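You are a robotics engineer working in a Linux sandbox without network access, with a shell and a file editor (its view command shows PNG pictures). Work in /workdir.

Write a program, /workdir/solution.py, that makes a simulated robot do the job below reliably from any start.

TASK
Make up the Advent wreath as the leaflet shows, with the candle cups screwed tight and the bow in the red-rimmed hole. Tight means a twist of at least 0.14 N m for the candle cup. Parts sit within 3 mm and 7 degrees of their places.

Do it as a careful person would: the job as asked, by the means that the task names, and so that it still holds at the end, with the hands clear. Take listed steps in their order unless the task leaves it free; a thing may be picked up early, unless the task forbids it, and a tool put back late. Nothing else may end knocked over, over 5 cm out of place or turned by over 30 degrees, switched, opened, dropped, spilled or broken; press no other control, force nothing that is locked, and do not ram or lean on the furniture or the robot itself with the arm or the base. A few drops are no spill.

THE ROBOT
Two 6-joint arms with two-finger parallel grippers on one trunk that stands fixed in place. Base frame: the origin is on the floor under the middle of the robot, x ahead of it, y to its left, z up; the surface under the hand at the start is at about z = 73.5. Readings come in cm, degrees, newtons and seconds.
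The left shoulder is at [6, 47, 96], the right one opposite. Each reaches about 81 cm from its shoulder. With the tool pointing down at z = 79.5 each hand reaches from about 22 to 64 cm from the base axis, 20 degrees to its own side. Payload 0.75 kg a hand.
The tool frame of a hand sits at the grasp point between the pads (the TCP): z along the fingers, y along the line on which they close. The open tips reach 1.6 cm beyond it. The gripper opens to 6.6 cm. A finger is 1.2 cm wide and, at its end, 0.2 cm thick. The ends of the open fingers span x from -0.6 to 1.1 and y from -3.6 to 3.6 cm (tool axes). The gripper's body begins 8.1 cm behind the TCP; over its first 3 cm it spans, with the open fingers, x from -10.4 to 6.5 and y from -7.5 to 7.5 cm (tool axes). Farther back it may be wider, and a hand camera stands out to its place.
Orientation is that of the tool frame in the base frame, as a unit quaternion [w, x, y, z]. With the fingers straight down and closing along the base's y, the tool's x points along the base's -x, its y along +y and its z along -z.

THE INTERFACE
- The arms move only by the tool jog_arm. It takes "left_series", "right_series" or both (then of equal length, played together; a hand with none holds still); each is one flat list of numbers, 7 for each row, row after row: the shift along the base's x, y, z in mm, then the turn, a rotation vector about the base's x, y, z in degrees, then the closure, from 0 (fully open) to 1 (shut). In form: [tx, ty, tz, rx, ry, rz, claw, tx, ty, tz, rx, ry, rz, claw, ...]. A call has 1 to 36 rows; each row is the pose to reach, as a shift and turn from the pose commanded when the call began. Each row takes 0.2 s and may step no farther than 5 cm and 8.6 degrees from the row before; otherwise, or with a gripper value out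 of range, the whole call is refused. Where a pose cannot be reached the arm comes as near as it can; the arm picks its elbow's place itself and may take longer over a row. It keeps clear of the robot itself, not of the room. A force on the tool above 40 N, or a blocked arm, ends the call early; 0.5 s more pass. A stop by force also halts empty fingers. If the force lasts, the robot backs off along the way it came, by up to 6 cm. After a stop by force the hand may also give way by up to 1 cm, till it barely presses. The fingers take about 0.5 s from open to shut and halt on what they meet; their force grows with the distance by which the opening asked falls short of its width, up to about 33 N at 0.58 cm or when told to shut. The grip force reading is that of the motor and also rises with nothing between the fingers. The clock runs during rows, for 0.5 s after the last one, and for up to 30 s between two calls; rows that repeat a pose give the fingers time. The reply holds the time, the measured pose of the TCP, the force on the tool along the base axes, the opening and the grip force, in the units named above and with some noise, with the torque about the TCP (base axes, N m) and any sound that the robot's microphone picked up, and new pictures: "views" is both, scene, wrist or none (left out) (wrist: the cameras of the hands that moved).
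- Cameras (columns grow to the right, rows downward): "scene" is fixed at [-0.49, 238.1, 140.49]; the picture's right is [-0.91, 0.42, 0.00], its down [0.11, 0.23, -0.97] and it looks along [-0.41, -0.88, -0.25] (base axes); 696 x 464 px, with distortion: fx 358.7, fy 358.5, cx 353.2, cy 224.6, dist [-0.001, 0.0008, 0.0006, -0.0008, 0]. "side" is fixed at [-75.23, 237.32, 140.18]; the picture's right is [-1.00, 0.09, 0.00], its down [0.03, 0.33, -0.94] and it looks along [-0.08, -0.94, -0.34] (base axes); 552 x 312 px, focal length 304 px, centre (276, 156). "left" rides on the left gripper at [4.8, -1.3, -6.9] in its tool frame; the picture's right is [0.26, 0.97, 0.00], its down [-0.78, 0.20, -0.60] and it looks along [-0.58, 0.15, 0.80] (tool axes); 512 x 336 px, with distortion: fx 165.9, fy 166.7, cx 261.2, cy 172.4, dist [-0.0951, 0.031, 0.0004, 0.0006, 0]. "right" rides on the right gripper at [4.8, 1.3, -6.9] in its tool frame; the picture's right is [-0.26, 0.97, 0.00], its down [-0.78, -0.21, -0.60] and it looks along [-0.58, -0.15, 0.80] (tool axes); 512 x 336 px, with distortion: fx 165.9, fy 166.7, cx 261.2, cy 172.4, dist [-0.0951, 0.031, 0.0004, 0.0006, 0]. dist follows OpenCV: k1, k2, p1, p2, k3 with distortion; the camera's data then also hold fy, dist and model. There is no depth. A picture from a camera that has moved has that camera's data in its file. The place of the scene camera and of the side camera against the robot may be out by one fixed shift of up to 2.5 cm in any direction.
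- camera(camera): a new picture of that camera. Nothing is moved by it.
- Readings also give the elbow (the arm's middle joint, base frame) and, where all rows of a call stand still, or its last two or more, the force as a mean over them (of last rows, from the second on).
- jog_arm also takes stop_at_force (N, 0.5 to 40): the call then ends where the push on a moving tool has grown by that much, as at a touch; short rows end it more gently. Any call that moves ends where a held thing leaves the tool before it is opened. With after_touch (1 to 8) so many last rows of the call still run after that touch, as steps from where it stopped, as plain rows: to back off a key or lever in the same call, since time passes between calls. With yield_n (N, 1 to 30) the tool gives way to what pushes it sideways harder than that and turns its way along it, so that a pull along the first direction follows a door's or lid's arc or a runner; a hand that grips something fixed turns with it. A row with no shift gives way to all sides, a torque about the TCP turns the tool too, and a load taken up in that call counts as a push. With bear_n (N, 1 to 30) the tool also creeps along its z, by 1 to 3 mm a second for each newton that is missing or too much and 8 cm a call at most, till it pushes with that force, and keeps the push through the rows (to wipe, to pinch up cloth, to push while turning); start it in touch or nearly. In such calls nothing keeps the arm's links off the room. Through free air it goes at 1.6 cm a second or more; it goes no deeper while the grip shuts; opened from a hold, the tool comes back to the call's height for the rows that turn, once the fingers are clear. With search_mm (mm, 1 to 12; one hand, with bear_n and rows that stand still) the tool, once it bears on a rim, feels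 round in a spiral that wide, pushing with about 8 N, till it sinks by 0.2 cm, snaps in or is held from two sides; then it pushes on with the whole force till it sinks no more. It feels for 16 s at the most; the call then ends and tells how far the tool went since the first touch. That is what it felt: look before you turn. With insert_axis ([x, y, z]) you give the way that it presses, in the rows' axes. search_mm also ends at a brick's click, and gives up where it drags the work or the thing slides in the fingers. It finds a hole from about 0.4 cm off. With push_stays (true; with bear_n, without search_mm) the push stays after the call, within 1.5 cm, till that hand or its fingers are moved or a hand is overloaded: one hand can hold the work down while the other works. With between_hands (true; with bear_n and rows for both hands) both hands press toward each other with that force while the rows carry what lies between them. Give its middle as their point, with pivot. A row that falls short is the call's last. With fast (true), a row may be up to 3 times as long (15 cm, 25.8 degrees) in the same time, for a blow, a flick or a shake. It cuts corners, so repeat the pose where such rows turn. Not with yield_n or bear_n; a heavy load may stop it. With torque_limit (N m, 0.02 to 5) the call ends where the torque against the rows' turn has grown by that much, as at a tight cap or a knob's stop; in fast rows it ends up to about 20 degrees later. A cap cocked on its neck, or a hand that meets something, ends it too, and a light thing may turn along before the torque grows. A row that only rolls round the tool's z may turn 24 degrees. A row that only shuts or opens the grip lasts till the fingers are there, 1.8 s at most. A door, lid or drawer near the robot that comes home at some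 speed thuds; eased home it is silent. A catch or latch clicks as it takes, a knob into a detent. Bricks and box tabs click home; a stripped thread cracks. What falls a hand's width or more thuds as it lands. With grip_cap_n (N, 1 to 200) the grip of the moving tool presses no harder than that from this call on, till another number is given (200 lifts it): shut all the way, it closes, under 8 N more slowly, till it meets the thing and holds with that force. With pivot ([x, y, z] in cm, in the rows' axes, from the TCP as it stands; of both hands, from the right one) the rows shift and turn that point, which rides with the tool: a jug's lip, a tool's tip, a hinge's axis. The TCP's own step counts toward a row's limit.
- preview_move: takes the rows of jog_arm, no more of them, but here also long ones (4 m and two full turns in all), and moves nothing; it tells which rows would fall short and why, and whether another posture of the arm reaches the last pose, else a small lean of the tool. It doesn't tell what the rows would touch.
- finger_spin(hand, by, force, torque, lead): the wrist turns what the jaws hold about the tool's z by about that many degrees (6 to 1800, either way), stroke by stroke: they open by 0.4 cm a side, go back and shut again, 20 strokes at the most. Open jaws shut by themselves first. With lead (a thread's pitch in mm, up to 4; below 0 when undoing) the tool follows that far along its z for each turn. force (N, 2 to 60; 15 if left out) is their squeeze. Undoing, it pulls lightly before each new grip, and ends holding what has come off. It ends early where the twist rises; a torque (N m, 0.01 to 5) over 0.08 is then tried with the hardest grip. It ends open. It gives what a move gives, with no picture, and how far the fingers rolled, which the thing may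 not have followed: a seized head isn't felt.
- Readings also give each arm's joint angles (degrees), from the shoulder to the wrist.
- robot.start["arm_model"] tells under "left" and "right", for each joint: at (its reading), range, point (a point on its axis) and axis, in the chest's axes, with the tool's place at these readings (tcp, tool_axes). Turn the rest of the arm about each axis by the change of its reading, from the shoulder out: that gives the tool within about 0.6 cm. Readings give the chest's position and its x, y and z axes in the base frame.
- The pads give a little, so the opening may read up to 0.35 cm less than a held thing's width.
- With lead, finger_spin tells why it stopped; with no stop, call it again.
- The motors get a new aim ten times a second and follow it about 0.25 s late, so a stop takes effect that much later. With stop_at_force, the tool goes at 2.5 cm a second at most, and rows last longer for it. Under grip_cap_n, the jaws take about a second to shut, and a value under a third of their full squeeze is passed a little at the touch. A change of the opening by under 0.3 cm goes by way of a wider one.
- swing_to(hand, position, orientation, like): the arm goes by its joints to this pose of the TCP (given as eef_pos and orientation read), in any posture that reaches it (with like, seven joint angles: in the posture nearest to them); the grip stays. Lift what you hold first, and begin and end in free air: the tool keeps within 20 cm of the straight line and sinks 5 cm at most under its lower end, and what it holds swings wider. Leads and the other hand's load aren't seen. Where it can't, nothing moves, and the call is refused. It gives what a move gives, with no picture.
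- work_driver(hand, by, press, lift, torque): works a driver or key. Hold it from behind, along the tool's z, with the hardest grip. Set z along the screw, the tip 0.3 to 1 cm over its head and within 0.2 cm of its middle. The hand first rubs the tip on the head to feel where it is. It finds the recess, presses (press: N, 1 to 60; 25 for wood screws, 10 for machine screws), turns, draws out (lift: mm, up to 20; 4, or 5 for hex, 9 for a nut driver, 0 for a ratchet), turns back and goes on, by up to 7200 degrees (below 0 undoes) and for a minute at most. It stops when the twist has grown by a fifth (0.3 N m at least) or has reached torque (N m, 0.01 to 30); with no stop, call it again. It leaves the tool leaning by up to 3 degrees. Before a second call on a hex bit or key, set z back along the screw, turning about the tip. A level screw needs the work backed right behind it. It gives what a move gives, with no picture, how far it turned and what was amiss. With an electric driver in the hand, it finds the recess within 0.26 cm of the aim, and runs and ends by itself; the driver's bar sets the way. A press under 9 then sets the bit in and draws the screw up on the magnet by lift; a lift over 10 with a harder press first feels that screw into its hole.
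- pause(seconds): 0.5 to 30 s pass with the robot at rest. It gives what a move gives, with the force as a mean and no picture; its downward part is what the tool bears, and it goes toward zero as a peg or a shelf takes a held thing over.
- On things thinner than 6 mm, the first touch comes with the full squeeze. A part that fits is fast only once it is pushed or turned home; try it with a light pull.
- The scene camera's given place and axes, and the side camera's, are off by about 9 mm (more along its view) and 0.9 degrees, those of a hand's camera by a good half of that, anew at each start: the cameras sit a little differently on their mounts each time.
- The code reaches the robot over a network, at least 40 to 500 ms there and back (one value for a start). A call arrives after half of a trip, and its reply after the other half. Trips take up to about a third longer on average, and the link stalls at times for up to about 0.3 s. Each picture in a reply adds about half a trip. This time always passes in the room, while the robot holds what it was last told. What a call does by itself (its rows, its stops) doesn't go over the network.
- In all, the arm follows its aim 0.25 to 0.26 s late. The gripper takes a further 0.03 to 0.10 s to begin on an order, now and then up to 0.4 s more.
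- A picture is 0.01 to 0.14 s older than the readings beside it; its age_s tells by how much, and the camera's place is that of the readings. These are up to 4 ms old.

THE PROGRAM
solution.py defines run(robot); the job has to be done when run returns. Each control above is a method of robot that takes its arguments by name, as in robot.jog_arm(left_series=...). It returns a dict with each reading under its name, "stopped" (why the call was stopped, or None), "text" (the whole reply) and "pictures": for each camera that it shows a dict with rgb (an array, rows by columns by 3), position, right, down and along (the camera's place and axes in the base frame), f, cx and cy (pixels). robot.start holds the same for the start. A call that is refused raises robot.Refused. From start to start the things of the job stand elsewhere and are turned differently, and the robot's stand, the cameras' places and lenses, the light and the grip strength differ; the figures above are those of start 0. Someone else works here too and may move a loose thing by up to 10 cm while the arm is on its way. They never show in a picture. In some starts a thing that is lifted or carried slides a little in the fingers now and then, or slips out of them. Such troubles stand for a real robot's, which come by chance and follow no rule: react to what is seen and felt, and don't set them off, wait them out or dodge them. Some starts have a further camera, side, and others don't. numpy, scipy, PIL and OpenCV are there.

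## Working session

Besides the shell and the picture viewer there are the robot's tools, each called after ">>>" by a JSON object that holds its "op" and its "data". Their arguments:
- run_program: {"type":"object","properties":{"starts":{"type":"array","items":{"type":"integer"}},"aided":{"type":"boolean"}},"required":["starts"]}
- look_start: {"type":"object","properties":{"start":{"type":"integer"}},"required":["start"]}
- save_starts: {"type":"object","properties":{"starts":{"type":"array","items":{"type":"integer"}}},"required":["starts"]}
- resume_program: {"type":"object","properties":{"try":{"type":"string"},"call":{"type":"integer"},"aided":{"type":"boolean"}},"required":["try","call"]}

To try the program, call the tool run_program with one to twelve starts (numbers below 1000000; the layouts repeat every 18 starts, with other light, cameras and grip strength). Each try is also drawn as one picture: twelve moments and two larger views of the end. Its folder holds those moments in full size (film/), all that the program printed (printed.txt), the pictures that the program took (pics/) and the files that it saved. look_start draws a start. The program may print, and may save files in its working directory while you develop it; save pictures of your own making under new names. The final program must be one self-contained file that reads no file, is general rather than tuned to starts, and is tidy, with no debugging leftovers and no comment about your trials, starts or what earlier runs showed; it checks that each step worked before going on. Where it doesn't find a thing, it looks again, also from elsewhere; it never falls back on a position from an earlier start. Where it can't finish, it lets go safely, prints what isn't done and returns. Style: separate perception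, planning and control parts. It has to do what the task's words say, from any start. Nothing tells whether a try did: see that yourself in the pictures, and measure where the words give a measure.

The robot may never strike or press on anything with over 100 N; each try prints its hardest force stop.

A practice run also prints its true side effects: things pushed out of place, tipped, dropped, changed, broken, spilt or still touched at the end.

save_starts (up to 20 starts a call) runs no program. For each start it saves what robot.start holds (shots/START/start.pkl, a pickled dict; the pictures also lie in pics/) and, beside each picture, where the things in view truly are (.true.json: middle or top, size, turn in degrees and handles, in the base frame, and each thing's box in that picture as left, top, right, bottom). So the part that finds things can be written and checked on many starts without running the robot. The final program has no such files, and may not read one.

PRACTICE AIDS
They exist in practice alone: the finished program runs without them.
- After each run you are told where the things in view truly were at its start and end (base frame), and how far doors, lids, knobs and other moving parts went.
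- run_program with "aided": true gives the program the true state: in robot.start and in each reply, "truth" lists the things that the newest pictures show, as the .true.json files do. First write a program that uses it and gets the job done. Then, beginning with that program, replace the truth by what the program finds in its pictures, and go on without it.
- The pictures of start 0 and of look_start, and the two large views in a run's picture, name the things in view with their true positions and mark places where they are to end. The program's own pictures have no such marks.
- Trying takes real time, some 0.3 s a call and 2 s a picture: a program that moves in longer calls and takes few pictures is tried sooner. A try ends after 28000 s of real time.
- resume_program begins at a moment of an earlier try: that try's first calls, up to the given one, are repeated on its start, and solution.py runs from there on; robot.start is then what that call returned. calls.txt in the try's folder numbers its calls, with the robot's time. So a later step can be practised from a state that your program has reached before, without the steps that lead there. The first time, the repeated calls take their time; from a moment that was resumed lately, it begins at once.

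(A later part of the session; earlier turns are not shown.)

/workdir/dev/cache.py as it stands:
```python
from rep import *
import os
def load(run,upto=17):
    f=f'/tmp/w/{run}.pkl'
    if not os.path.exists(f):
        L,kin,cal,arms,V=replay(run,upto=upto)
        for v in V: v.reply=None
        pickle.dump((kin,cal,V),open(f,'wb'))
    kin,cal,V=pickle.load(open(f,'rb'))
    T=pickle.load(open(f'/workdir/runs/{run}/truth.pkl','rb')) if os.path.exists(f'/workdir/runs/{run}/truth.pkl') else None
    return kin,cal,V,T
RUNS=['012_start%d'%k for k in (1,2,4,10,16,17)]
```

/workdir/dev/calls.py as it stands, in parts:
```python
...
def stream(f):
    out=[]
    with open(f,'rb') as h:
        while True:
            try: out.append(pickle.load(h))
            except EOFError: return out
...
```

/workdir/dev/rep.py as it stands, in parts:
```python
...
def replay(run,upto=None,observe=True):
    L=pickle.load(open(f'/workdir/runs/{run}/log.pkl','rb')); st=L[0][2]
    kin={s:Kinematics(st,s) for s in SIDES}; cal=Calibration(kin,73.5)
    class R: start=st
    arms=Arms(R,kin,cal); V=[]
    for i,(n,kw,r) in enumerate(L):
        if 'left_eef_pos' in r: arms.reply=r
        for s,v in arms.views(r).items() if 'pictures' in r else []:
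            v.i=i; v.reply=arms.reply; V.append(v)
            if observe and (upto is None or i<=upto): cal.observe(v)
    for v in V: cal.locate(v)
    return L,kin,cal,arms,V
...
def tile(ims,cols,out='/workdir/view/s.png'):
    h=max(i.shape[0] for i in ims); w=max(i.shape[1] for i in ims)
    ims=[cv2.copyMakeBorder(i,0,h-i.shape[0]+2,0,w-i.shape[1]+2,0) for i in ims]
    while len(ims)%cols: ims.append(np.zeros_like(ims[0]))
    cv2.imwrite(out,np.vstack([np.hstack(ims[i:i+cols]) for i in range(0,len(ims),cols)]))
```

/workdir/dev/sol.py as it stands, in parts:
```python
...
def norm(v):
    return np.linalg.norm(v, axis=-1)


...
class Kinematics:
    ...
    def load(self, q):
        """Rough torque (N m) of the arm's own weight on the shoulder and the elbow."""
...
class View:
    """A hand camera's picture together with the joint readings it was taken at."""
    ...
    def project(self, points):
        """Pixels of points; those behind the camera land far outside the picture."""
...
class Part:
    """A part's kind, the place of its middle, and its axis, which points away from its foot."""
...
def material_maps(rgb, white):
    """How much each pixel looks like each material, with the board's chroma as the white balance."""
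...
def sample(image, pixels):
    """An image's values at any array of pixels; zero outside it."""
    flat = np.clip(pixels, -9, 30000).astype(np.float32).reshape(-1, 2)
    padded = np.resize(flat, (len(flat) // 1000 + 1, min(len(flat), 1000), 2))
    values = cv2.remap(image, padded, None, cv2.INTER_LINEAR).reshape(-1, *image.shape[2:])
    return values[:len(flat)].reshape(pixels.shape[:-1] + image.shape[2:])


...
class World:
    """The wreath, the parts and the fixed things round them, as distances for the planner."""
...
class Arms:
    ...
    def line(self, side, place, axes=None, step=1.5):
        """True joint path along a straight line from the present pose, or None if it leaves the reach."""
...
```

```bash
cd /workdir/runs; cut -c1-150 021_start0/dev.log
```

```text
[3] still [-0.03 -0.21 -0.47] [-0.02  0.03  0.03 -0.01  0.    0.  ] [-1.   0.3  1.6] [-0.01, 0.06, -0.02] t 6.80 w 2.07 
[4] still [ 0.03 -0.26 -0.29] [-0.03  0.01  0.02  0.01  0.02  0.  ] [-0.9  0.3  3.7] [-0.02, 0.04, 0.0] t 8.00 w 1.05 
[5] still [-0.01 -0.1  -0.19] [-0.01  0.01  0.01 -0.    0.    0.  ] [-1.1 -0.9  2.1] [-0.02, 0.06, -0.03] t 9.20 w 1.16 
[6] still [-0.15 -0.33 -0.32] [-0.02 -0.02  0.07  0.   -0.01  0.  ] [-0.5  1.3  2.6] [0.0, 0.02, -0.02] t 10.40 w 1.57 
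[7] still [ 0.04 -0.04 -0.27] [-0.01  0.03 -0.01  0.    0.01  0.  ] [-1.3  0.5  2.6] [-0.03, 0.09, -0.01] t 11.60 w 0.81 
[8] still [ 0.01 -0.13 -0.28] [-0.01  0.02  0.01 -0.    0.   -0.1 ] [-1.2  0.5  3. ] [0.05, 0.0, 0.03] t 12.80 w 1.67 
[9] still [-0.1   0.08 -0.09] [0.01 0.01 0.   0.   0.   0.  ] [-1.5  0.1  2.4] [-0.01, 0.01, -0.02] t 14.10 w 1.43 
[10] still [-0.05 -0.04 -0.18] [-0.02  0.01  0.02  0.09  0.    0.  ] [-1.8 -0.8  2.6] [-0.01, 0.03, 0.02] t 15.30 w 1.27 
[11] tiny [-0.01 -0.1  -0.19] [-0.01  0.01  0.01 -0.    0.    0.  ] [-1.5 -0.5  1.7] [0.02, 0.06, 0.0] t 16.50 w 1.06 
[12] tiny [ 0.01 -0.17 -0.11] [-0.01 -0.01  0.04  0.01 -0.03  0.  ] [-1.6  0.4  1.8] [-0.03, 0.05, -0.01] t 17.70 w 1.00 
[13] tiny [ 0.15 -0.06 -0.35] [-0.02  0.05 -0.02  0.01 -0.    0.  ] [-0.9  0.3  1.4] [-0.01, 0.02, -0.04] t 18.90 w 2.28 
[14] tiny [-0.01 -0.1  -0.19] [-0.01  0.01  0.01 -0.    0.    0.  ] [-1.3  0.5  2.3] [-0.01, 0.03, -0.04] t 20.10 w 1.26 
[15] tiny [-0.   -0.09 -0.1 ] [-0.01  0.    0.01 -0.    0.    0.  ] [-0.8 -0.1  2.8] [-0.01, 0.02, -0.06] t 21.30 w 1.25 
[16] tiny [ 0.04 -0.04 -0.27] [-0.01  0.03 -0.01  0.    0.01  0.  ] [-1.5 -0.2  2.6] [0.01, 0.02, -0.03] t 22.50 w 0.99 
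[17] tiny [-0.08 -0.08 -0.1 ] [-0.   -0.    0.02 -0.    0.01  0.  ] [-1.5 -0.9  1.1] [0.01, 0.01, -0.03] t 23.70 w 0.84 
[18] tiny [ 0.08 -0.1  -0.09] [-0.01  0.01  0.   -0.   -0.    0.  ] [-2.3  0.5  1.5] [-0.03, -0.02, -0.03] t 24.90 w 1.89 
[19] tiny [-0.01 -0.1  -0.19] [-0.01  0.01  0.01 -0.    0.    0.  ] [-1.4 -0.8  0.9] [0.0, 0.03, -0.04] t 26.10 w 1.75 
[20] tiny [-0.01 -0.01 -0.09] [ 0.    0.01  0.   -0.   -0.    0.  ] [-0.7 -0.9  1.4] [0.02, 0.01, -0.04] t 27.40 w 1.38 
[21] roll [-0.6   1.04  0.54] [ 0.   -0.02  0.02  0.1  -0.28  4.3 ] [0.2 0.5 2. ] [-0.1, 0.02, 0.19] t 28.60 w 1.40 
[22] roll [ 1.79 -0.05  0.67] [-0.02  0.01  0.    0.7  -0.11 -5.2 ] [-1.9  0.3  1.9] [-0.05, -0.08, -0.09] t 29.80 w 1.87 
[23] roll [-2.08  0.03 -1.03] [ 0.01  0.03 -0.01 -0.7   0.19  5.4 ] [-2.  -1.4  0.5] [0.03, -0.08, -0.02] t 31.00 w 2.51 
[24] roll [ 1.47 -0.35  0.26] [-0.02  0.01  0.    0.5  -0.   -5.1 ] [-2.5 -1.   0.8] [0.04, 0.05, 0.04] t 32.20 w 0.95 
[25] roll [-1.28 -0.82 -1.14] [-0.01  0.02 -0.03 -1.2   0.08  6.  ] [-3.3 -2.1 -0.5] [0.06, -0.1, -0.04] t 33.40 w 0.99 
[26] roll [1.27 0.03 0.81] [-0.01 -0.04  0.02  0.8   0.02 -5.7 ] [-3.5 -1.6  0.7] [-0.01, -0.11, -0.11] t 34.60 w 1.08 
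[27] roll [-1.73  0.94 -0.22] [-0.01  0.03 -0.03  0.    0.1   4.4 ] [-5.1 -2.4  1. ] [-0.08, -0.2, 0.06] t 35.80 w 1.16 
[28] roll [ 2.24 -1.14 -0.12] [ 0.01  0.03 -0.02 -0.28 -0.2  -3.7 ] [-2.6 -1.1  1.7] [0.08, 0.15, -0.07] t 37.00 w 2.19 
[29] roll [-1.06  0.95  0.26] [-0.    0.   -0.01  0.   -0.1   4.4 ] [-3.  -1.6  0.8] [-0.02, 0.05, 0.03] t 38.20 w 1.06 
[30] roll [ 1.43 -0.28  0.36] [ 0.    0.   -0.01  0.4  -0.01 -4.9 ] [-1.7 -1.6  0.3] [0.01, 0.03, -0.05] t 39.40 w 1.02 
[31] load [  1.59   0.68 -16.37] [-0.01  1.5   1.53  4.59 -2.79 -5.3 ] [0.5 1.1 3.4] [-0.05, 0.1, 0.07] t 41.40 w 1.88 
[32] down [-0.15  0.03 -0.28] [-0.01  0.02  0.02  0.1   0.    0.  ] [1.1 1.1 4. ] [-0.06, 0.12, 0.08] t 42.20 w 1.76 
[33] down [ 0.11  0.12 -0.89] [ 0.    0.11  0.02  0.2  -0.09 -0.2 ] [0.7 1.1 4.1] [-0.03, 0.15, 0.06] t 43.00 w 0.68 
[34] down [-0.09 -0.09 -0.2 ] [-0.    0.01  0.02 -0.    0.01  0.  ] [0.4 1.  3.6] [-0.04, 0.12, 0.04] t 43.80 w 0.62 
[35] down [ 0.26  0.29 -0.42] [ 0.02  0.08  0.01  0.21 -0.13 -0.3 ] [0.2 1.  3.8] [-0.05, 0.11, 0.06] t 44.60 w 0.75 
[36] down [-0.09 -0.09 -0.2 ] [-0.    0.01  0.02 -0.    0.01  0.  ] [1.5 0.9 3.7] [-0.05, 0.09, 0.07] t 45.40 w 0.68 
[37] down [-0.11 -0.1  -0.29] [-0.    0.01  0.02 -0.    0.01  0.  ] [1.4 1.  4.6] [-0.03, 0.12, 0.04] t 46.20 w 0.92 
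[38] down [ 0.29  0.05 -0.52] [-0.01  0.08  0.02  0.2  -0.09 -0.3 ] [1.3 2.3 4.3] [-0.05, 0.1, 0.07] t 47.00 w 0.86 
[39] down [-0.07 -0.21 -0.66] [-0.02  0.05  0.05  0.1  -0.02 -0.1 ] [0.5 1.8 3.7] [-0.05, 0.1, 0.05] t 47.90 w 1.82 
[40] down [ 0.12  0.12 -0.35] [ 0.    0.05  0.03  0.2  -0.09 -0.2 ] [0.8 0.7 3.9] [-0.06, 0.07, 0.1] t 48.60 w 0.73 
[41] down [-0.27  0.18 -1.35] [ 0.02  0.15  0.01  0.1  -0.   -0.2 ] [ 0.7 -0.1  4.6] [-0.06, 0.0, 0.06] t 49.50 w 0.87 
[42] down [-0.08  0.1  -0.27] [-0.01  0.04  0.    0.1   0.01  0.  ] [-0.4  0.7  3.8] [-0.04, 0.09, 0.03] t 50.30 w 1.05 
[43] down [ 0.36  0.06 -0.61] [-0.03  0.09  0.02  0.3  -0.1  -0.4 ] [0.4 1.4 3.6] [-0.07, 0.1, 0.04] t 51.10 w 0.86 
[44] down [ 0.3  -0.2  -0.29] [ 0.    0.01  0.09  0.1  -0.21  0.  ] [1.  2.2 4.2] [-0.08, 0.09, 0.07] t 51.90 w 0.83 
[45] down [-0.19  0.   -0.2 ] [ 0.01  0.01  0.02 -0.    0.01  0.  ] [1.1 1.8 3.5] [-0.02, 0.09, 0.05] t 52.70 w 0.96 
[46] down [-0.1  -0.   -0.46] [-0.01  0.03  0.05  0.2  -0.03 -0.3 ] [0.6 1.1 4.7] [-0.03, 0.04, 0.07] t 53.50 w 1.50 
[47] down [ 0.04 -0.1  -0.39] [ 0.01  0.03  0.03 -0.   -0.07  0.  ] [0.8 0.  3.7] [-0.04, 0.1, 0.06] t 54.30 w 0.73 
[48] up [-6.   -4.15  9.72] [ 0.01 -1.41 -1.02 -6.19  3.49  6.6 ] [-0.7 -0.8 -6.3] [0.04, -0.08, -0.01] t 55.50 w 1.18 
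[49] back [ 6.13  4.3  -9.6 ] [-0.03  1.42  1.01  6.39 -3.51 -6.7 ] [0.6 1.4 4.1] [-0.04, 0.11, 0.09] t 58.10 w 3.09 
[49]    rep [  2.86   1.31 -64.49] 
[50] up [-4.83 -3.46  9.48] [ 0.03 -1.15 -1.4  -6.6   3.6   7.  ] [-0.6 -0.2 -5.7] [0.02, -0.09, -0.02] t 59.30 w 2.66 
[51] back [ 4.73  3.28 -8.69] [-0.02  1.05  1.37  6.3  -3.51 -6.8 ] [1.5 1.2 3.9] [-0.04, 0.12, 0.11] t 61.90 w 2.17 
[51]    rep [  2.77   1.13 -63.7 ] 
[52] up [-3.52 -2.45  8.34] [ 0.03 -0.78 -1.69 -6.4   3.51  7.  ] [-0.3 -0.6 -5.7] [0.02, -0.05, -0.01] t 63.10 w 1.07 
[53] back [ 3.52  2.76 -8.75] [-0.04  0.88  1.6   6.49 -3.4  -7.2 ] [1.3 1.2 4.5] [-0.06, 0.08, 0.06] t 65.70 w 2.03 
[53]    rep [  2.76   1.44 -64.1 ] 
[54] up [-4.7  -3.78  9.34] [ 0.01 -1.19 -1.27 -6.4   3.41  7.1 ] [ 0.9  0.3 -6.3] [0.04, -0.08, -0.02] t 66.90 w 2.09 
[55] back [  4.91   3.79 -10.06] [ 0.01  1.26  1.35  6.61 -3.63 -7.2 ] [2.  1.4 5.3] [-0.07, 0.1, 0.09] t 69.50 w 2.33 
[55]    rep [  2.98   1.46 -64.82] 
[56] up [-5.11 -4.07 10.64] [ 0.01 -1.38 -1.3  -6.8   3.62  7.4 ] [-0.6 -0.1 -6.4] [0.06, -0.1, -0.04] t 70.70 w 1.13 
[57] back [  4.69   3.53 -10.29] [-0.02  1.24  1.42  6.69 -3.6  -7.3 ] [1.2 0.9 3.3] [-0.02, 0.1, 0.06] t 73.30 w 2.26 
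[57]    rep [  2.55   0.92 -64.47] 
[58] up [-4.79 -3.92  9.33] [-0.01 -1.2  -1.29 -6.5   3.5   7.  ] [-0.1  0.2 -5.6] [0.02, -0.1, -0.02] t 74.50 w 2.09 
[59] back [ 4.88  4.17 -8.92] [-0.   1.2  1.2  6.5 -3.4 -7. ] [1.6 0.8 4.1] [-0.03, 0.12, 0.06] t 77.10 w 1.88 
[59]    rep [  2.65   1.17 -64.06] 
[60] up [-4.74 -3.8   9.26] [ 0.01 -1.17 -1.31 -6.5   3.49  7.  ] [ 0.2 -0.6 -6. ] [0.02, -0.06, -0.04] t 78.30 w 1.08 
[61] back [  5.47   3.86 -10.27] [-0.04  1.36  1.23  6.59 -3.59 -7.1 ] [1.5 1.5 3.2] [-0.05, 0.11, 0.03] t 80.90 w 2.84 
[61]    rep [  3.38   1.22 -65.08] 
[62] up [-5.23 -3.67 10.31] [ 0.03 -1.32 -1.3  -6.6   3.61  7.  ] [-0.4  0.1 -6. ] [0.03, -0.06, -0.03] t 82.10 w 2.53 
[63] back [  4.18   3.35 -10.35] [-0.02  1.17  1.53  6.79 -3.61 -7.2 ] [1.6 1.4 2.9] [-0.05, 0.1, 0.06] t 84.70 w 2.52 
[63]    rep [  2.33   0.89 -65.12] 
[64] updown [ 0.72 -0.1   0.86] [-0.01 -0.03 -0.13 -0.4  -0.01  0.5 ] [1.1 0.9 5.3] [-0.05, 0.08, 0.03] t 87.90 w 2.78 
[64]    rep [  3.05   0.79 -64.25] 
[65] updown [-0.25  0.04 -1.2 ] [ 0.02  0.1   0.08  0.2  -0.1  -0.2 ] [ 1.3 -0.5  3.7] [-0.04, 0.08, 0.05] t 91.10 w 3.41 
[65]    rep [  2.8    0.83 -65.45] 
[66] updown [-0.18  0.01  0.8 ] [-0.01 -0.1  -0.   -0.    0.1  -0.1 ] [1.7 1.4 4. ] [-0.06, 0.1, 0.04] t 94.30 w 2.88 
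[66]    rep [  2.62   0.85 -64.65] 
[67] updown [ 0.06 -0.39 -0.21] [-0.02 -0.    0.01 -0.2   0.    0.3 ] [ 1.3 -0.6  3.3] [-0.07, 0.15, 0.05] t 97.50 w 4.45 
[67]    rep [  2.69   0.45 -64.85] 
[68] updown [ 0.18  0.66 -0.1 ] [ 0.01  0.1  -0.08  0.3   0.01 -0.4 ] [1.5 1.3 4.2] [-0.02, 0.1, 0.08] t 100.70 w 2.49 
[68]    rep [  2.86   1.11 -64.96] 
[69] updown [-0.1   0.02 -0.19] [-0.    0.01  0.02  0.1   0.   -0.1 ] [0.2 0.6 4.4] [-0.04, 0.09, 0.11] t 103.90 w 3.71 
[69]    rep [  2.76   1.14 -65.14] 
[70] updown [0.6  0.43 1.01] [ 0.02  0.01 -0.23 -0.39  0.09  0.4 ] [0.6 1.5 4. ] [-0.05, 0.1, 0.07] t 107.10 w 2.54 
[70]    rep [  3.36   1.56 -64.13] 
[71] updown [-0.36 -0.51 -0.19] [-0.01 -0.09  0.18  0.1  -0.11  0.  ] [2.  1.2 3.2] [-0.03, 0.08, 0.08] t 110.30 w 3.81 
[71]    rep [  3.     1.05 -64.32] 
[72] long [-0.77 -0.78 -2.22] [ 0.01  0.09  0.22 -0.   -0.09  0.  ] [0.4 0.5 2.7] [-0.02, 0.07, 0.03] t 118.10 w 5.71 
[73] pic [-0.1   0.11 -0.09] [ 0.    0.01  0.01  0.1   0.   -0.1 ] [-0.5  0.3  2.1] [-0.03, 0.08, 0.02] t 118.90 w 4.44 
[74] pic [ 0.04 -0.05 -0.28] [-0.01  0.03 -0.01  0.    0.01  0.  ] [0.1 0.2 3.1] [-0.06, 0.11, 0.03] t 119.80 w 1.66 
[75] bear [-0.02  0.1  -0.08] [-0.    0.02  0.    0.1  -0.   -0.1 ] [0.8 0.6 2.5] [-0.05, 0.09, 0.02] t 120.60 w 0.80 
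[75]  
[76] bear [ 0.13  0.33 -0.06] [ 0.02  0.02  0.04  0.31 -0.13 -0.3 ] [ 0.3 -0.1  2.9] [-0.05, 0.1, 0.05] t 121.40 w 0.66 
[76]  
[77] bear [-0.1  -0.09 -0.2 ] [-0.    0.01  0.02 -0.    0.01  0.  ] [-0.2 -0.1  3.5] [-0.04, 0.1, 0.09] t 122.30 w 0.78 
[77]  
[78] bear [-0.01 -0.03 -0.74] [ 0.01  0.07  0.04  0.1  -0.08 -0.1 ] [-0.2  0.3  3.1] [-0.04, 0.11, 0.05] t 123.10 w 0.62 
[78]  
[78] END calls 78 pics 2 wall 136 cpu 1 
```

```bash
cd /workdir/runs; for k in 3 2 4; do echo "== $k"; sed -n '/STEP/,$p' 021_start$k/dev.log | grep -v -e travel -e '   site' -e pregrasp | cut -c1-330; done; tail -22 021_start1/dev.log | grep -v '^ ' | cut -c1-200
```

```text
== 3
[42] STEP 1 cup 
[45]   inspect cup [27.54 22.84 76.55] [ 0.04 -0.01  0.21] 0 0.80 #1
[45]   move left 0.40 [0.  0.  0.6] [-0.  0. -1.] None 
[48]   at [-0.1   0.11 -0.02] [-0.5  2.7  3.4] 
[49]   gap 2.60 19.80 
[53]     held foot [ 0.09  0.   -0.08] tilt 1.60 q 0.72 offset [-0.06 -0.01 -0.01] #4
[53]     miss [-2.11  0.06 -2.03] 
[59]     approach [-0.01 -0.   -0.04] 
[60]     search the left tool went since the first touch: [-0.09, 0.02, -0.13] 
[61]      start [-0.2  -0.09  2.29] [ 8.1 -0.5 10.6] [0.09, 0.16, -0.12] 2.55 ([32.6, 8.5, 79.4], 128.0, 0) ([41.1, 0.0, 76.3], -90.0, 0) 
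[62]       !! fingers rolled: 27.0 / strokes: 2 / stopped: the twist at the wrist rose to the torque asked for 
[62]     spin 60 0.20 fingers rolled: 27.0 / strokes: 2 / stopped: the twist at the wrist rose to the torque asked for 
[63]      spun [ 0.2  -0.19  2.84] [-0.2  1.4 -0.2] [-0.03, 0.02, -0.03] 6.56 ([32.6, 8.4, 79.4], 101.0, 0) ([41.1, -0.1, 76.3], -90.0, 0) 
[64]       !! fingers rolled: 5.0 / strokes: 2 / stopped: the twist at the wrist rose to the torque asked for 
[64]     spin 60 0.20 fingers rolled: 5.0 / strokes: 2 / stopped: the twist at the wrist rose to the torque asked for 
[65]      spun [0.45 0.   3.04] [ 1.3 -1.2  0. ] [0.02, -0.02, 0.02] 6.09 ([33.0, 8.7, 79.4], 99.0, 0) ([41.3, 0.1, 76.3], -91.0, 0) 
[66]       !! fingers rolled: 0.0 / strokes: 2 / stopped: the twist at the wrist rose to the torque asked for 
[66]     spin 60 0.20 fingers rolled: 0.0 / strokes: 2 / stopped: the twist at the wrist rose to the torque asked for 
[67]      spun [0.87 0.26 3.24] [0.8 0.2 0.2] [-0.12, 0.02, -0.04] 6.09 ([33.2, 9.0, 79.4], 97.0, 0) ([41.4, 0.2, 76.3], -92.0, 0) 
[68]       !! fingers rolled: 0.0 / strokes: 2 / stopped: the twist at the wrist rose to the torque asked for 
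[68]     spin 360 0.20 fingers rolled: 0.0 / strokes: 2 / stopped: the twist at the wrist rose to the torque asked for 
[69]      spun [0.94 0.1  3.57] [ 1.3 -2.   0.3] [0.0, -0.1, 0.04] 6.58 ([33.2, 9.0, 79.4], 91.0, 0) ([41.4, 0.3, 76.3], -92.0, 0) 
[70]       !! fingers rolled: 0.0 / strokes: 1 / stopped: the grip shut on nothing 
[70]     spin 360 0.20 fingers rolled: 0.0 / strokes: 1 / stopped: the grip shut on nothing 
[71]      spun [ 2.31 -0.76  3.51] [-1.9  2.   0. ] [-0.02, -0.07, 0.02] 0.00 ([33.0, 9.1, 79.4], 90.0, 0) ([41.2, 0.4, 76.3], -92.0, 0) 
[72]       !! fingers rolled: 0.0 / strokes: 0 / stopped: the jaws are shut, and hold nothing 
[72]     spin 360 0.30 fingers rolled: 0.0 / strokes: 0 / stopped: the jaws are shut, and hold nothing 
[73]      spun [ 2.32 -0.76  3.5 ] [-1.2  2.9  0.3] [-0.02, -0.06, 0.0] 0.00 ([33.0, 9.1, 79.4], 90.0, 0) ([41.2, 0.4, 76.3], -92.0, 0) 
[74]       !! fingers rolled: 0.0 / strokes: 0 / stopped: the jaws are shut, and hold nothing 
[74]     spin 360 0.50 fingers rolled: 0.0 / strokes: 0 / stopped: the jaws are shut, and hold nothing 
[75]      spun [ 2.32 -0.76  3.49] [-2.   1.7  0.2] [-0.05, -0.08, 0.06] 0.00 ([33.0, 9.1, 79.4], 90.0, 0) ([41.2, 0.4, 76.3], -92.0, 0) 
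[76]       !! fingers rolled: 0.0 / strokes: 0 / stopped: the jaws are shut, and hold nothing 
[76]     spin 360 0.90 fingers rolled: 0.0 / strokes: 0 / stopped: the jaws are shut, and hold nothing 
[77]      spun [ 2.32 -0.76  3.48] [-0.7  1.7  0.5] [0.02, -0.03, 0.01] 0.00 ([33.0, 9.1, 79.4], 90.0, 0) ([41.2, 0.4, 76.3], -92.0, 0) 
[80]   confirm [0.32 0.76 0.29] 4.30 0.87 #5
[80] END calls 80 pics 54 wall 485 cpu 30 
== 2
[43] STEP 5 cup 
[47]   inspect cup [56.24 50.18 74.8 ] [-0.08 -0.2  -0.07] 0 0.87 #1
[47]   move left 0.40 [0.  0.  0.6] [-0.  0. -1.] None 
[50]   at [0.12 0.05 0.06] [-9.1 -1.1  2.6] 
[51]   gap 2.63 18.10 
[57]     held foot [-0.12 -0.05  0.09] tilt 2.30 q 0.73 offset [-0.18  0.23 -0.12] #4
[57]     miss [-2.    0.35 -2.13] 
[67]     approach [ 0.   -0.05  0.09] 
[68]       !! the left tool went since the first touch: [-0.03, -0.01, -0.44] / stopped in row 3 (left hand): it sank and bears again, or is held from two sides; the commanded pose is now the measured one 
[68]     search the left tool went since the first touch: [-0.03, -0.01, -0.44] / stopped in row 3 (left hand): it sank and bears again, or is held from two sides; the commanded pose is now the measured one 
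[69]      start [ 0.19 -0.04  2.31] [ 0.8 -1.1  0.2] [0.05, -0.06, 0.01] 2.63 ([49.6, 8.5, 79.4], -92.0, 0) ([41.1, 0.0, 76.3], -90.0, 0) 
[70]     spin 60 0.20 fingers rolled: 60.0 / strokes: 1 
[71]      spun [ 0.1  -0.04  2.49] [-10.2   7.3   0.1] [-0.1, -0.04, 0.1] 4.11 ([49.6, 8.5, 79.3], -152.0, 0) ([41.1, 0.0, 76.3], -90.0, 0) 
[72]       !! fingers rolled: 28.0 / strokes: 1 / stopped: the grip shut on nothing 
[72]     spin 60 0.20 fingers rolled: 28.0 / strokes: 1 / stopped: the grip shut on nothing 
[73]      spun [1.48 1.88 2.62] [ 9.3 -6.9  1.3] [0.09, 0.13, -0.02] 0.00 ([50.0, 8.5, 79.3], 123.0, 0) ([41.4, 0.1, 76.3], -91.0, 0) 
[74]       !! fingers rolled: 0.0 / strokes: 0 / stopped: the jaws are shut, and hold nothing 
[74]     spin 60 0.20 fingers rolled: 0.0 / strokes: 0 / stopped: the jaws are shut, and hold nothing 
[75]      spun [1.48 1.88 2.61] [ 8.3 -5.8  0.4] [0.07, 0.12, 0.02] 0.00 ([50.0, 8.5, 79.3], 123.0, 0) ([41.4, 0.1, 76.3], -91.0, 0) 
[76]       !! fingers rolled: 0.0 / strokes: 0 / stopped: the jaws are shut, and hold nothing 
[76]     spin 360 0.20 fingers rolled: 0.0 / strokes: 0 / stopped: the jaws are shut, and hold nothing 
[77]      spun [1.47 1.88 2.61] [ 6.2 -5.2  0.2] [0.14, 0.09, 0.03] 0.00 ([50.0, 8.5, 79.3], 123.0, 0) ([41.4, 0.1, 76.3], -91.0, 0) 
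[78]       !! fingers rolled: 0.0 / strokes: 0 / stopped: the jaws are shut, and hold nothing 
[78]     spin 360 0.20 fingers rolled: 0.0 / strokes: 0 / stopped: the jaws are shut, and hold nothing 
[79]      spun [1.47 1.88 2.61] [ 5.6 -3.8  0. ] [0.09, 0.09, 0.0] 0.00 ([50.0, 8.5, 79.3], 123.0, 0) ([41.4, 0.1, 76.3], -91.0, 0) 
[80]       !! fingers rolled: 0.0 / strokes: 0 / stopped: the jaws are shut, and hold nothing 
[80]     spin 360 0.30 fingers rolled: 0.0 / strokes: 0 / stopped: the jaws are shut, and hold nothing 
[81]      spun [1.46 1.88 2.62] [ 3.9 -3.3 -1.2] [0.01, 0.08, -0.01] 0.00 ([50.0, 8.5, 79.3], 123.0, 0) ([41.4, 0.1, 76.3], -91.0, 0) 
[82]       !! fingers rolled: 0.0 / strokes: 0 / stopped: the jaws are shut, and hold nothing 
[82]     spin 360 0.50 fingers rolled: 0.0 / strokes: 0 / stopped: the jaws are shut, and hold nothing 
[83]      spun [1.46 1.88 2.62] [ 3.3 -2.2  0.6] [0.07, 0.09, 0.02] 0.00 ([50.0, 8.5, 79.3], 123.0, 0) ([41.4, 0.1, 76.3], -91.0, 0) 
[84]       !! fingers rolled: 0.0 / strokes: 0 / stopped: the jaws are shut, and hold nothing 
[84]     spin 360 0.90 fingers rolled: 0.0 / strokes: 0 / stopped: the jaws are shut, and hold nothing 
[85]      spun [1.46 1.88 2.62] [ 3.3 -2.4  0.1] [0.07, 0.04, 0.03] 0.00 ([50.0, 8.5, 79.3], 123.0, 0) ([41.4, 0.1, 76.3], -91.0, 0) 
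[88]   confirm [ 0.09  0.42 -0.31] 1.80 0.75 #5
[88] END calls 88 pics 54 wall 401 cpu 29 
== 4
[42] STEP 8 cup 
[46]   inspect cup [40.93 31.14 77.04] [-0.    0.21 -0.14] 7 0.80 #1
[46]   move left 3.80 [0.34 0.   0.94] [-0.57  0.   -0.82] None 
[50]   at [0.07 0.03 0.07] [ 1.  -1.3  3.1] 
[51]   gap 2.57 17.50 
[58]     held foot [ 0.07 -0.11  0.22] tilt 6.10 q 0.80 offset [ 0.23 -0.24 -0.03] #4
[60]     held foot [-0.39  0.16 -0.47] tilt 6.10 q 0.84 offset [ 0.46 -0.51  0.04] #6
[62]     held foot [ 0.09 -0.02  0.07] tilt 1.10 q 0.80 offset [ 0.45 -0.56  0.03] #8
[62]     miss [-0.69  1.57 -1.43] 
[71]     approach [-0.02 -0.02 -0.03] 
[72]     search the left tool went since the first touch: [-0.29, 0.38, -0.16] 
[73]      start [-0.09  0.14  2.99] [-3.7  4.5  7.9] [-0.24, -0.09, 0.01] 2.57 ([49.9, -3.8, 79.8], 130.0, 13) None 
[73]     range -15 10 
[75]      turned -15 True [-0.28 -0.    3.01] [-4.9  5.2  9.5] [-0.11, -0.15, 0.1] 2.57 ([49.8, -3.9, 79.8], 115.0, 14) None 
[80]      turned -24 True [-0.73  0.64  1.21] [-12.1   9.5   3. ] [0.01, -0.07, 0.08] 3.51 ([49.1, -3.7, 79.3], 102.0, 20) None 
[85]      turned -25 True [-0.45  0.39  1.81] [-11.6  10.1   2.5] [-0.02, -0.05, 0.1] 3.65 ([49.5, -3.7, 79.8], 86.0, 1) None 
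[90]      turned -24 True [-0.47  0.22  2.  ] [-10.8   9.8   2.2] [-0.03, -0.08, 0.07] 3.63 ([49.5, -3.7, 79.6], 61.0, 5) None 
[95]      turned -25 True [-0.44  0.2   1.99] [-12.7  10.    2.2] [0.03, -0.33, 0.1] 3.59 ([49.5, -3.6, 79.4], 40.0, 0) None 
[100]      turned -25 True [-0.34  0.31  1.99] [-13.5  12.1   3.4] [0.0, -0.3, 0.06] 3.68 ([49.7, -3.5, 79.4], 26.0, 0) None 
[105]      turned -24 True [-0.29  0.14  2.01] [-12.    9.8   2.2] [0.02, -0.08, 0.08] 3.65 ([49.7, -3.5, 79.4], 7.0, 0) None 
[110]      turned -24 True [0.14 0.43 2.47] [-10.8   8.8   2.5] [-0.03, -0.08, 0.1] 3.66 ([50.1, -3.5, 79.9], -18.0, 1) None 
[115]      turned -24 True [0.1  0.5  2.33] [-11.4   9.8   3.8] [-0.03, -0.1, 0.08] 3.62 ([50.1, -3.3, 79.8], -19.0, 6) None 
[120]      turned -25 True [-0.18  0.41  2.02] [-9.7  7.7  1.9] [0.11, 0.05, 0.04] 3.64 ([49.8, -3.5, 79.4], -34.0, 2) None 
[125]      turned -25 True [-0.22  0.45  1.93] [-11.5   8.5   1.3] [0.0, -0.23, 0.05] 3.63 ([49.8, -3.5, 79.4], -57.0, 0) None 
[130]      turned -24 True [-0.15  0.33  1.95] [-11.2   8.8   3.3] [-0.05, -0.07, 0.09] 3.66 ([49.8, -3.5, 79.4], -79.0, 1) None 
[135]      turned -24 True [-0.17  0.28  1.97] [-12.8  10.6   2.8] [-0.01, -0.07, 0.05] 3.65 ([49.8, -3.5, 79.4], -101.0, 0) None 
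[140]      turned -24 True [-0.17  0.24  2.01] [-12.3  10.5   2.4] [-0.05, -0.09, 0.11] 3.62 ([49.8, -3.5, 79.4], -122.0, 1) None 
[145]      turned -24 True [-0.11  0.29  2.09] [-11.9  10.2   3.8] [0.01, -0.05, 0.08] 3.63 ([49.9, -3.5, 79.4], -145.0, 1) None 
[150]      turned -24 True [-0.06  0.34  2.06] [-4.8  3.8  2.3] [0.04, 0.04, 0.07] 3.65 ([49.9, -3.5, 79.4], -171.0, 0) None 
[156]   confirm [ 0.51 -0.17  0.16] 3.20 0.83 #9
[156] END calls 156 pics 66 wall 637 cpu 29 
<run_path>.Trouble: stopped in row 19 (right hand): the force on the tool passed its limit at 40 N (the readings are from after the stop); the commanded pose is now the measured one
[43] END calls 43 pics 37 wall 177 cpu 4 
```

```bash
cd /workdir/runs; grep -v '^ ' 021_start1/dev.log | tail -8 | cut -c1-200; cd ../dev; python3 - <<'E'
from calls import *
C=stream('/workdir/runs/021_start1/calls.pkl')
for c in C[-3:]:
    r=c[3]; print(c[0],len(c[2].get('right_series',[]))//7,r['right_joint angles'],r['right_eef_pos'],r['right_wrist_force'],r['left_eef_pos'],r['right_finger_gap'])
s=np.array(C[-1][2]['right_series']).reshape(-1,7); print(s[:,:3]/10+C[-2][3]['right_eef_pos'])
E
```

```text
[39]     travel right 1 [ 1. 39. 58.  7. 65.  2.] [ 0.4  0.5 -1.  -0.1  0.5  0.4] 
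[40]     travel right 1 [ 26.   7. 114.  36.  49.  82.] [-0.1 -0.3  0.2 -0.1 -0.  -0.4] 
[41]     travel right 1 [13. 25. 81.  2. 59. 10.] [-0.1  0.1 -0.  -0.2  0.4  0.4] 
[42]     travel right 1 [ 46.  36.  55.   2.  87. -33.] [ 0.1  0.1 -0.2  0.4  0.2 -0.2] 
[43]       !! stops so far: 1, the hardest at 40 N / stopped in row 19 (right hand): the force on the tool passed its limit at 40 N (the readings are from after the stop); the commanded pose is now th
[43] Traceback (most recent call last):
<run_path>.Trouble: stopped in row 19 (right hand): the force on the tool passed its limit at 40 N (the readings are from after the stop); the commanded pose is now the measured one
[43] END calls 43 pics 37 wall 177 cpu 4 
41 14 [13.5, 24.7, 0.0, 81.8, -1.5, 60.7, 8.5] [55.82, -35.49, 92.79] [-10.5, -2.6, -1.4] [26.64, 34.56, 102.7] 0.57
42 13 [47.3, 36.2, 0.0, 54.7, -0.8, 88.7, -35.9] [41.9, -8.54, 96.26] [-9.8, -9.6, -3.1] [26.63, 34.56, 102.71] 0.57
43 24 [-12.5, 47.4, 0.0, 45.6, 18.7, 107.1, 31.0] [55.42, -51.7, 92.58] [9.2, -1.1, 1.6] [26.64, 34.55, 102.71] 0.57
[[ 43.77 -10.63  95.93]
 [ 45.52 -12.8   95.62]
 [ 47.14 -15.07  95.32]
 [ 48.65 -17.41  95.03]
 [ 50.02 -19.83  94.75]
 [ 51.26 -22.31  94.49]
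 [ 52.37 -24.86  94.24]
 [ 53.34 -27.47  94.01]
 [ 54.17 -30.12  93.79]
 [ 54.86 -32.82  93.58]
 [ 55.4  -35.55  93.38]
 [ 55.79 -38.32  93.2 ]
 [ 56.03 -41.11  93.03]
 [ 56.12 -43.91  92.87]
 [ 56.05 -46.73  92.73]
 [ 55.82 -49.55  92.6 ]
 [ 55.44 -52.37  92.48]
 [ 54.89 -55.18  92.37]
 [ 54.18 -57.96  92.28]
 [ 53.31 -60.72  92.2 ]
 [ 52.26 -63.44  92.13]
 [ 51.06 -66.11  92.07]
 [ 49.68 -68.73  92.02]
 [ 49.68 -68.73  92.02]]
```

View /workdir/runs/021_start1/film.png

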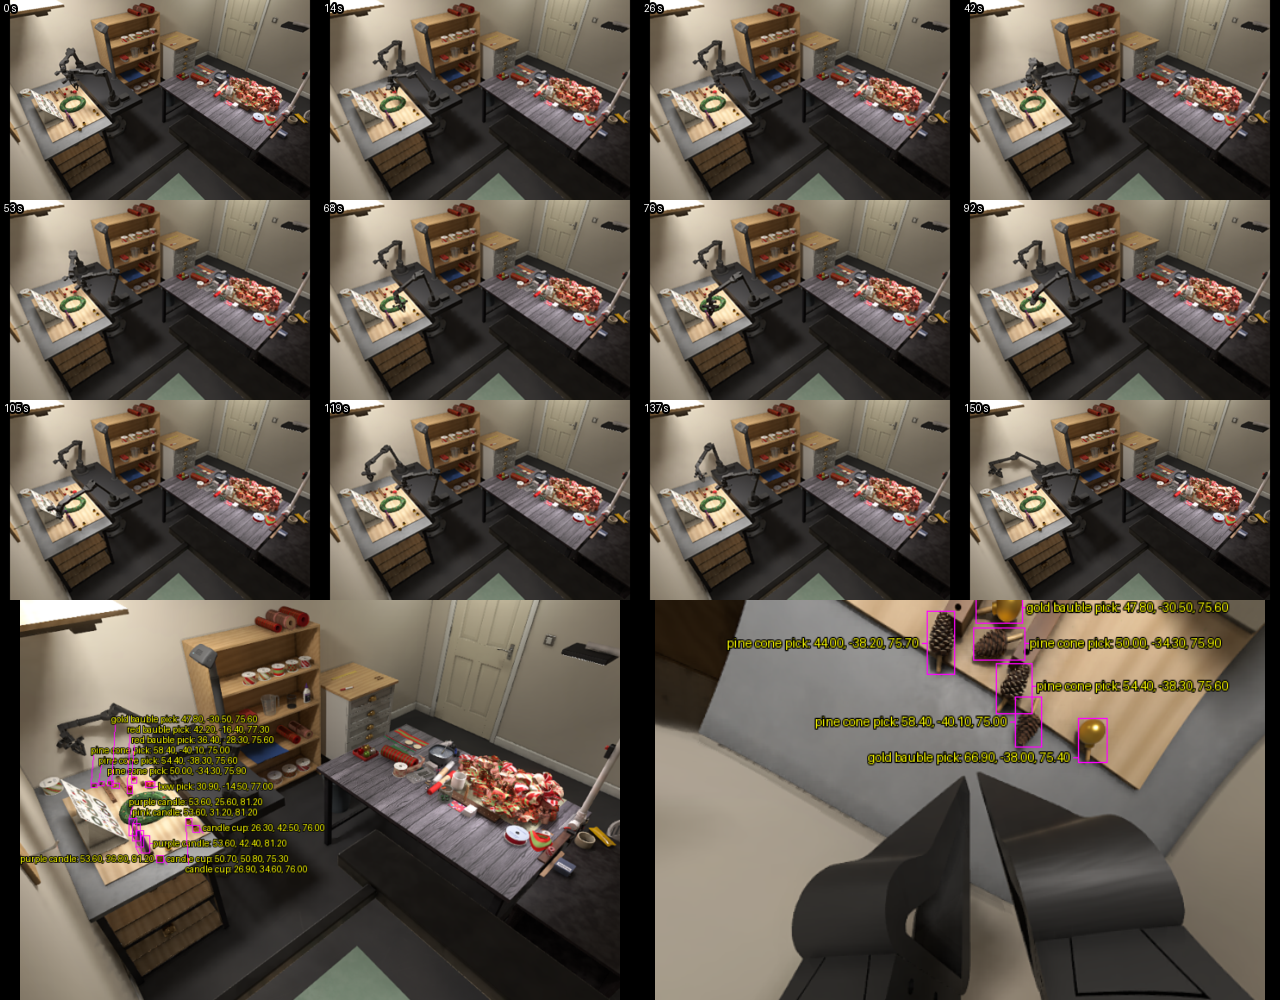

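```bash
cd /workdir/dev; python3 - <<'E'
from rep import *
ims=[]
for k in range(18):
    st=pickle.load(open(f'/workdir/shots/{k}/start.pkl','rb')); p=st['pictures']['scene']; v=View(p,'left',None,0)
    c=v.project(np.array([45,0,95.])); im=p['rgb'][:,:,::-1]
    s=1.25; M=np.array([[s,0,140-s*c[0]],[0,s,130-s*c[1]]]); o=cv2.warpAffine(np.ascontiguousarray(im),M,(280,260),flags=cv2.INTER_CUBIC)
    cv2.putText(o,str(k),(3,14),0,0.5,(0,0,255),1); ims.append(o)
    print(k,v.place.round(),list(st['pictures']),end='; ')
tile(ims,6)
E
```

```text
0 [ -0. 238. 140.] ['scene', 'right', 'left', 'side']; 1 [ 74. 211. 227.] ['scene', 'right', 'left', 'side']; 2 [-55. 215. 199.] ['scene', 'right', 'left', 'side']; 3 [-67. 249. 213.] ['scene', 'right', 'left', 'side']; 4 [-134.  162.  229.] ['scene', 'right', 'left', 'side']; 5 [-79. 251. 206.] ['scene', 'right', 'left', 'side']; 6 [-113.  246.  201.] ['scene', 'right', 'left', 'side']; 7 [ 25. 238. 220.] ['scene', 'right', 'left', 'side']; 8 [-82. 214. 199.] ['scene', 'right', 'left', 'side']; 9 [ 67. 211. 155.] ['scene', 'right', 'left', 'side']; 10 [-28. 256. 206.] ['scene', 'right', 'left', 'side']; 11 [-71. 249. 211.] ['scene', 'right', 'left', 'side']; 12 [ 36. 199. 208.] ['scene', 'right', 'left', 'side']; 13 [-83. 248. 215.] ['scene', 'right', 'left', 'side']; 14 [ 75. 202. 226.] ['scene', 'right', 'left', 'side']; 15 [-113.  256.  181.] ['scene', 'right', 'left', 'side']; 16 [-118.  220.  139.] ['scene', 'right', 'left', 'side']; 17 [ 73. 179. 184.] ['scene', 'right', 'left', 'side']; 
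```

View /workdir/view/s.png

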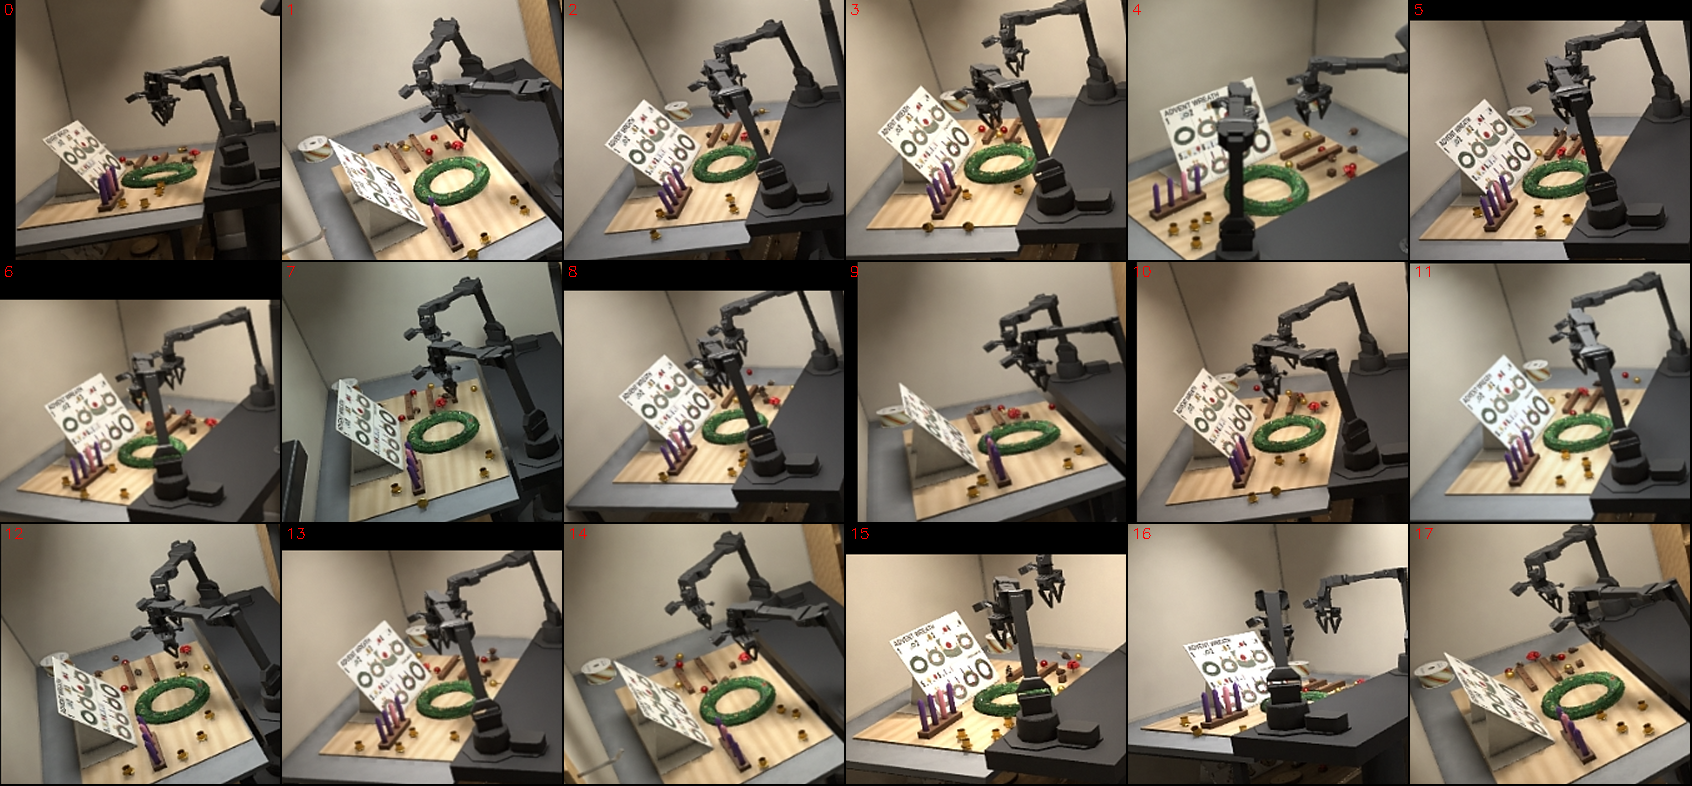

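```bash
cd /workdir/dev; cat > kp.py <<'E'
from viz import *
from calls import stream
def unplain(x,white):
    if isinstance(x,tuple) and len(x)==2 and x[0]=='View':
        v=View.__new__(View); d=dict(x[1]); v.rgb=cv2.imdecode(d.pop('png'),1); cl=cv2.imdecode(d.pop('clearpng'),0); v.__dict__.update(d)
        v.maps=np.uint8(255*material_maps(v.rgb,white[v.side])); v.clear=cl; return v
    if isinstance(x,tuple) and len(x)==2 and x[0]=='Part': return Part(*x[1])
    if isinstance(x,tuple) and len(x)==2 and x[0]=='World':
        w=World.__new__(World); w.__dict__.update({k:unplain(v,white) for k,v in x[1].items()})
        w.cells=np.stack(np.meshgrid(*(np.arange(l,h,w.CELL) for l,h in w.area.T),indexing='ij'),axis=-1); return w
    if isinstance(x,list): return [unplain(v,white) for v in x]
    return x
class Keep:
    def __init__(s,run): s.K=stream(f'/workdir/runs/{run}/keep.pkl')
    def __getitem__(s,i): t,x,white,truth=s.K[i]; return unplain(x,white)
    def tags(s,tag): return [i for i,k in enumerate(s.K) if k[0]==tag]
    def truth(s,i): T=s.K[i][3] or []; return T['things'] if isinstance(T,dict) else T
E
python3 - <<'E'
from kp import *
ims=[]
for run in ('021_start2','021_start4'):
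    V,w=Keep(run)[0]; ppc=4.5; yc=w.centre[1]
    xs=np.arange(105,10,-1/ppc); ys=np.arange(yc+80,yc-90,-1/ppc)
    P=np.stack(np.broadcast_arrays(xs[:,None],ys[None],73.5),-1); acc=0;ww=1e-30
    for v in V:
        px=v.project(P); d=P-v.place; k=sample(v.clear,px)*(-d[...,2]/norm(d))**12/norm(d)**2
        acc=acc+sample(v.rgb,px)*k[...,None]; ww=ww+k
    im=np.uint8(acc/ww[...,None])[:,:,::-1].copy()
    for x in range(20,105,10): cv2.line(im,(0,int((105-x)*ppc)),(12,int((105-x)*ppc)),(0,0,255)); cv2.putText(im,str(x),(12,int((105-x)*ppc)+4),0,0.35,(0,0,255))
    for y in range(-80,81,10): cv2.line(im,(int((80-y)*ppc),0),(int((80-y)*ppc),999 if abs(y)==70 else 12),(0,0,255)); cv2.putText(im,str(y),(int((80-y)*ppc),22),0,0.35,(0,0,255))
    ims.append(im); print(w.centre)
tile(ims,2)
E
```

```text
[40.86 -0.09 76.98]
[41.45  4.48 77.82]
```

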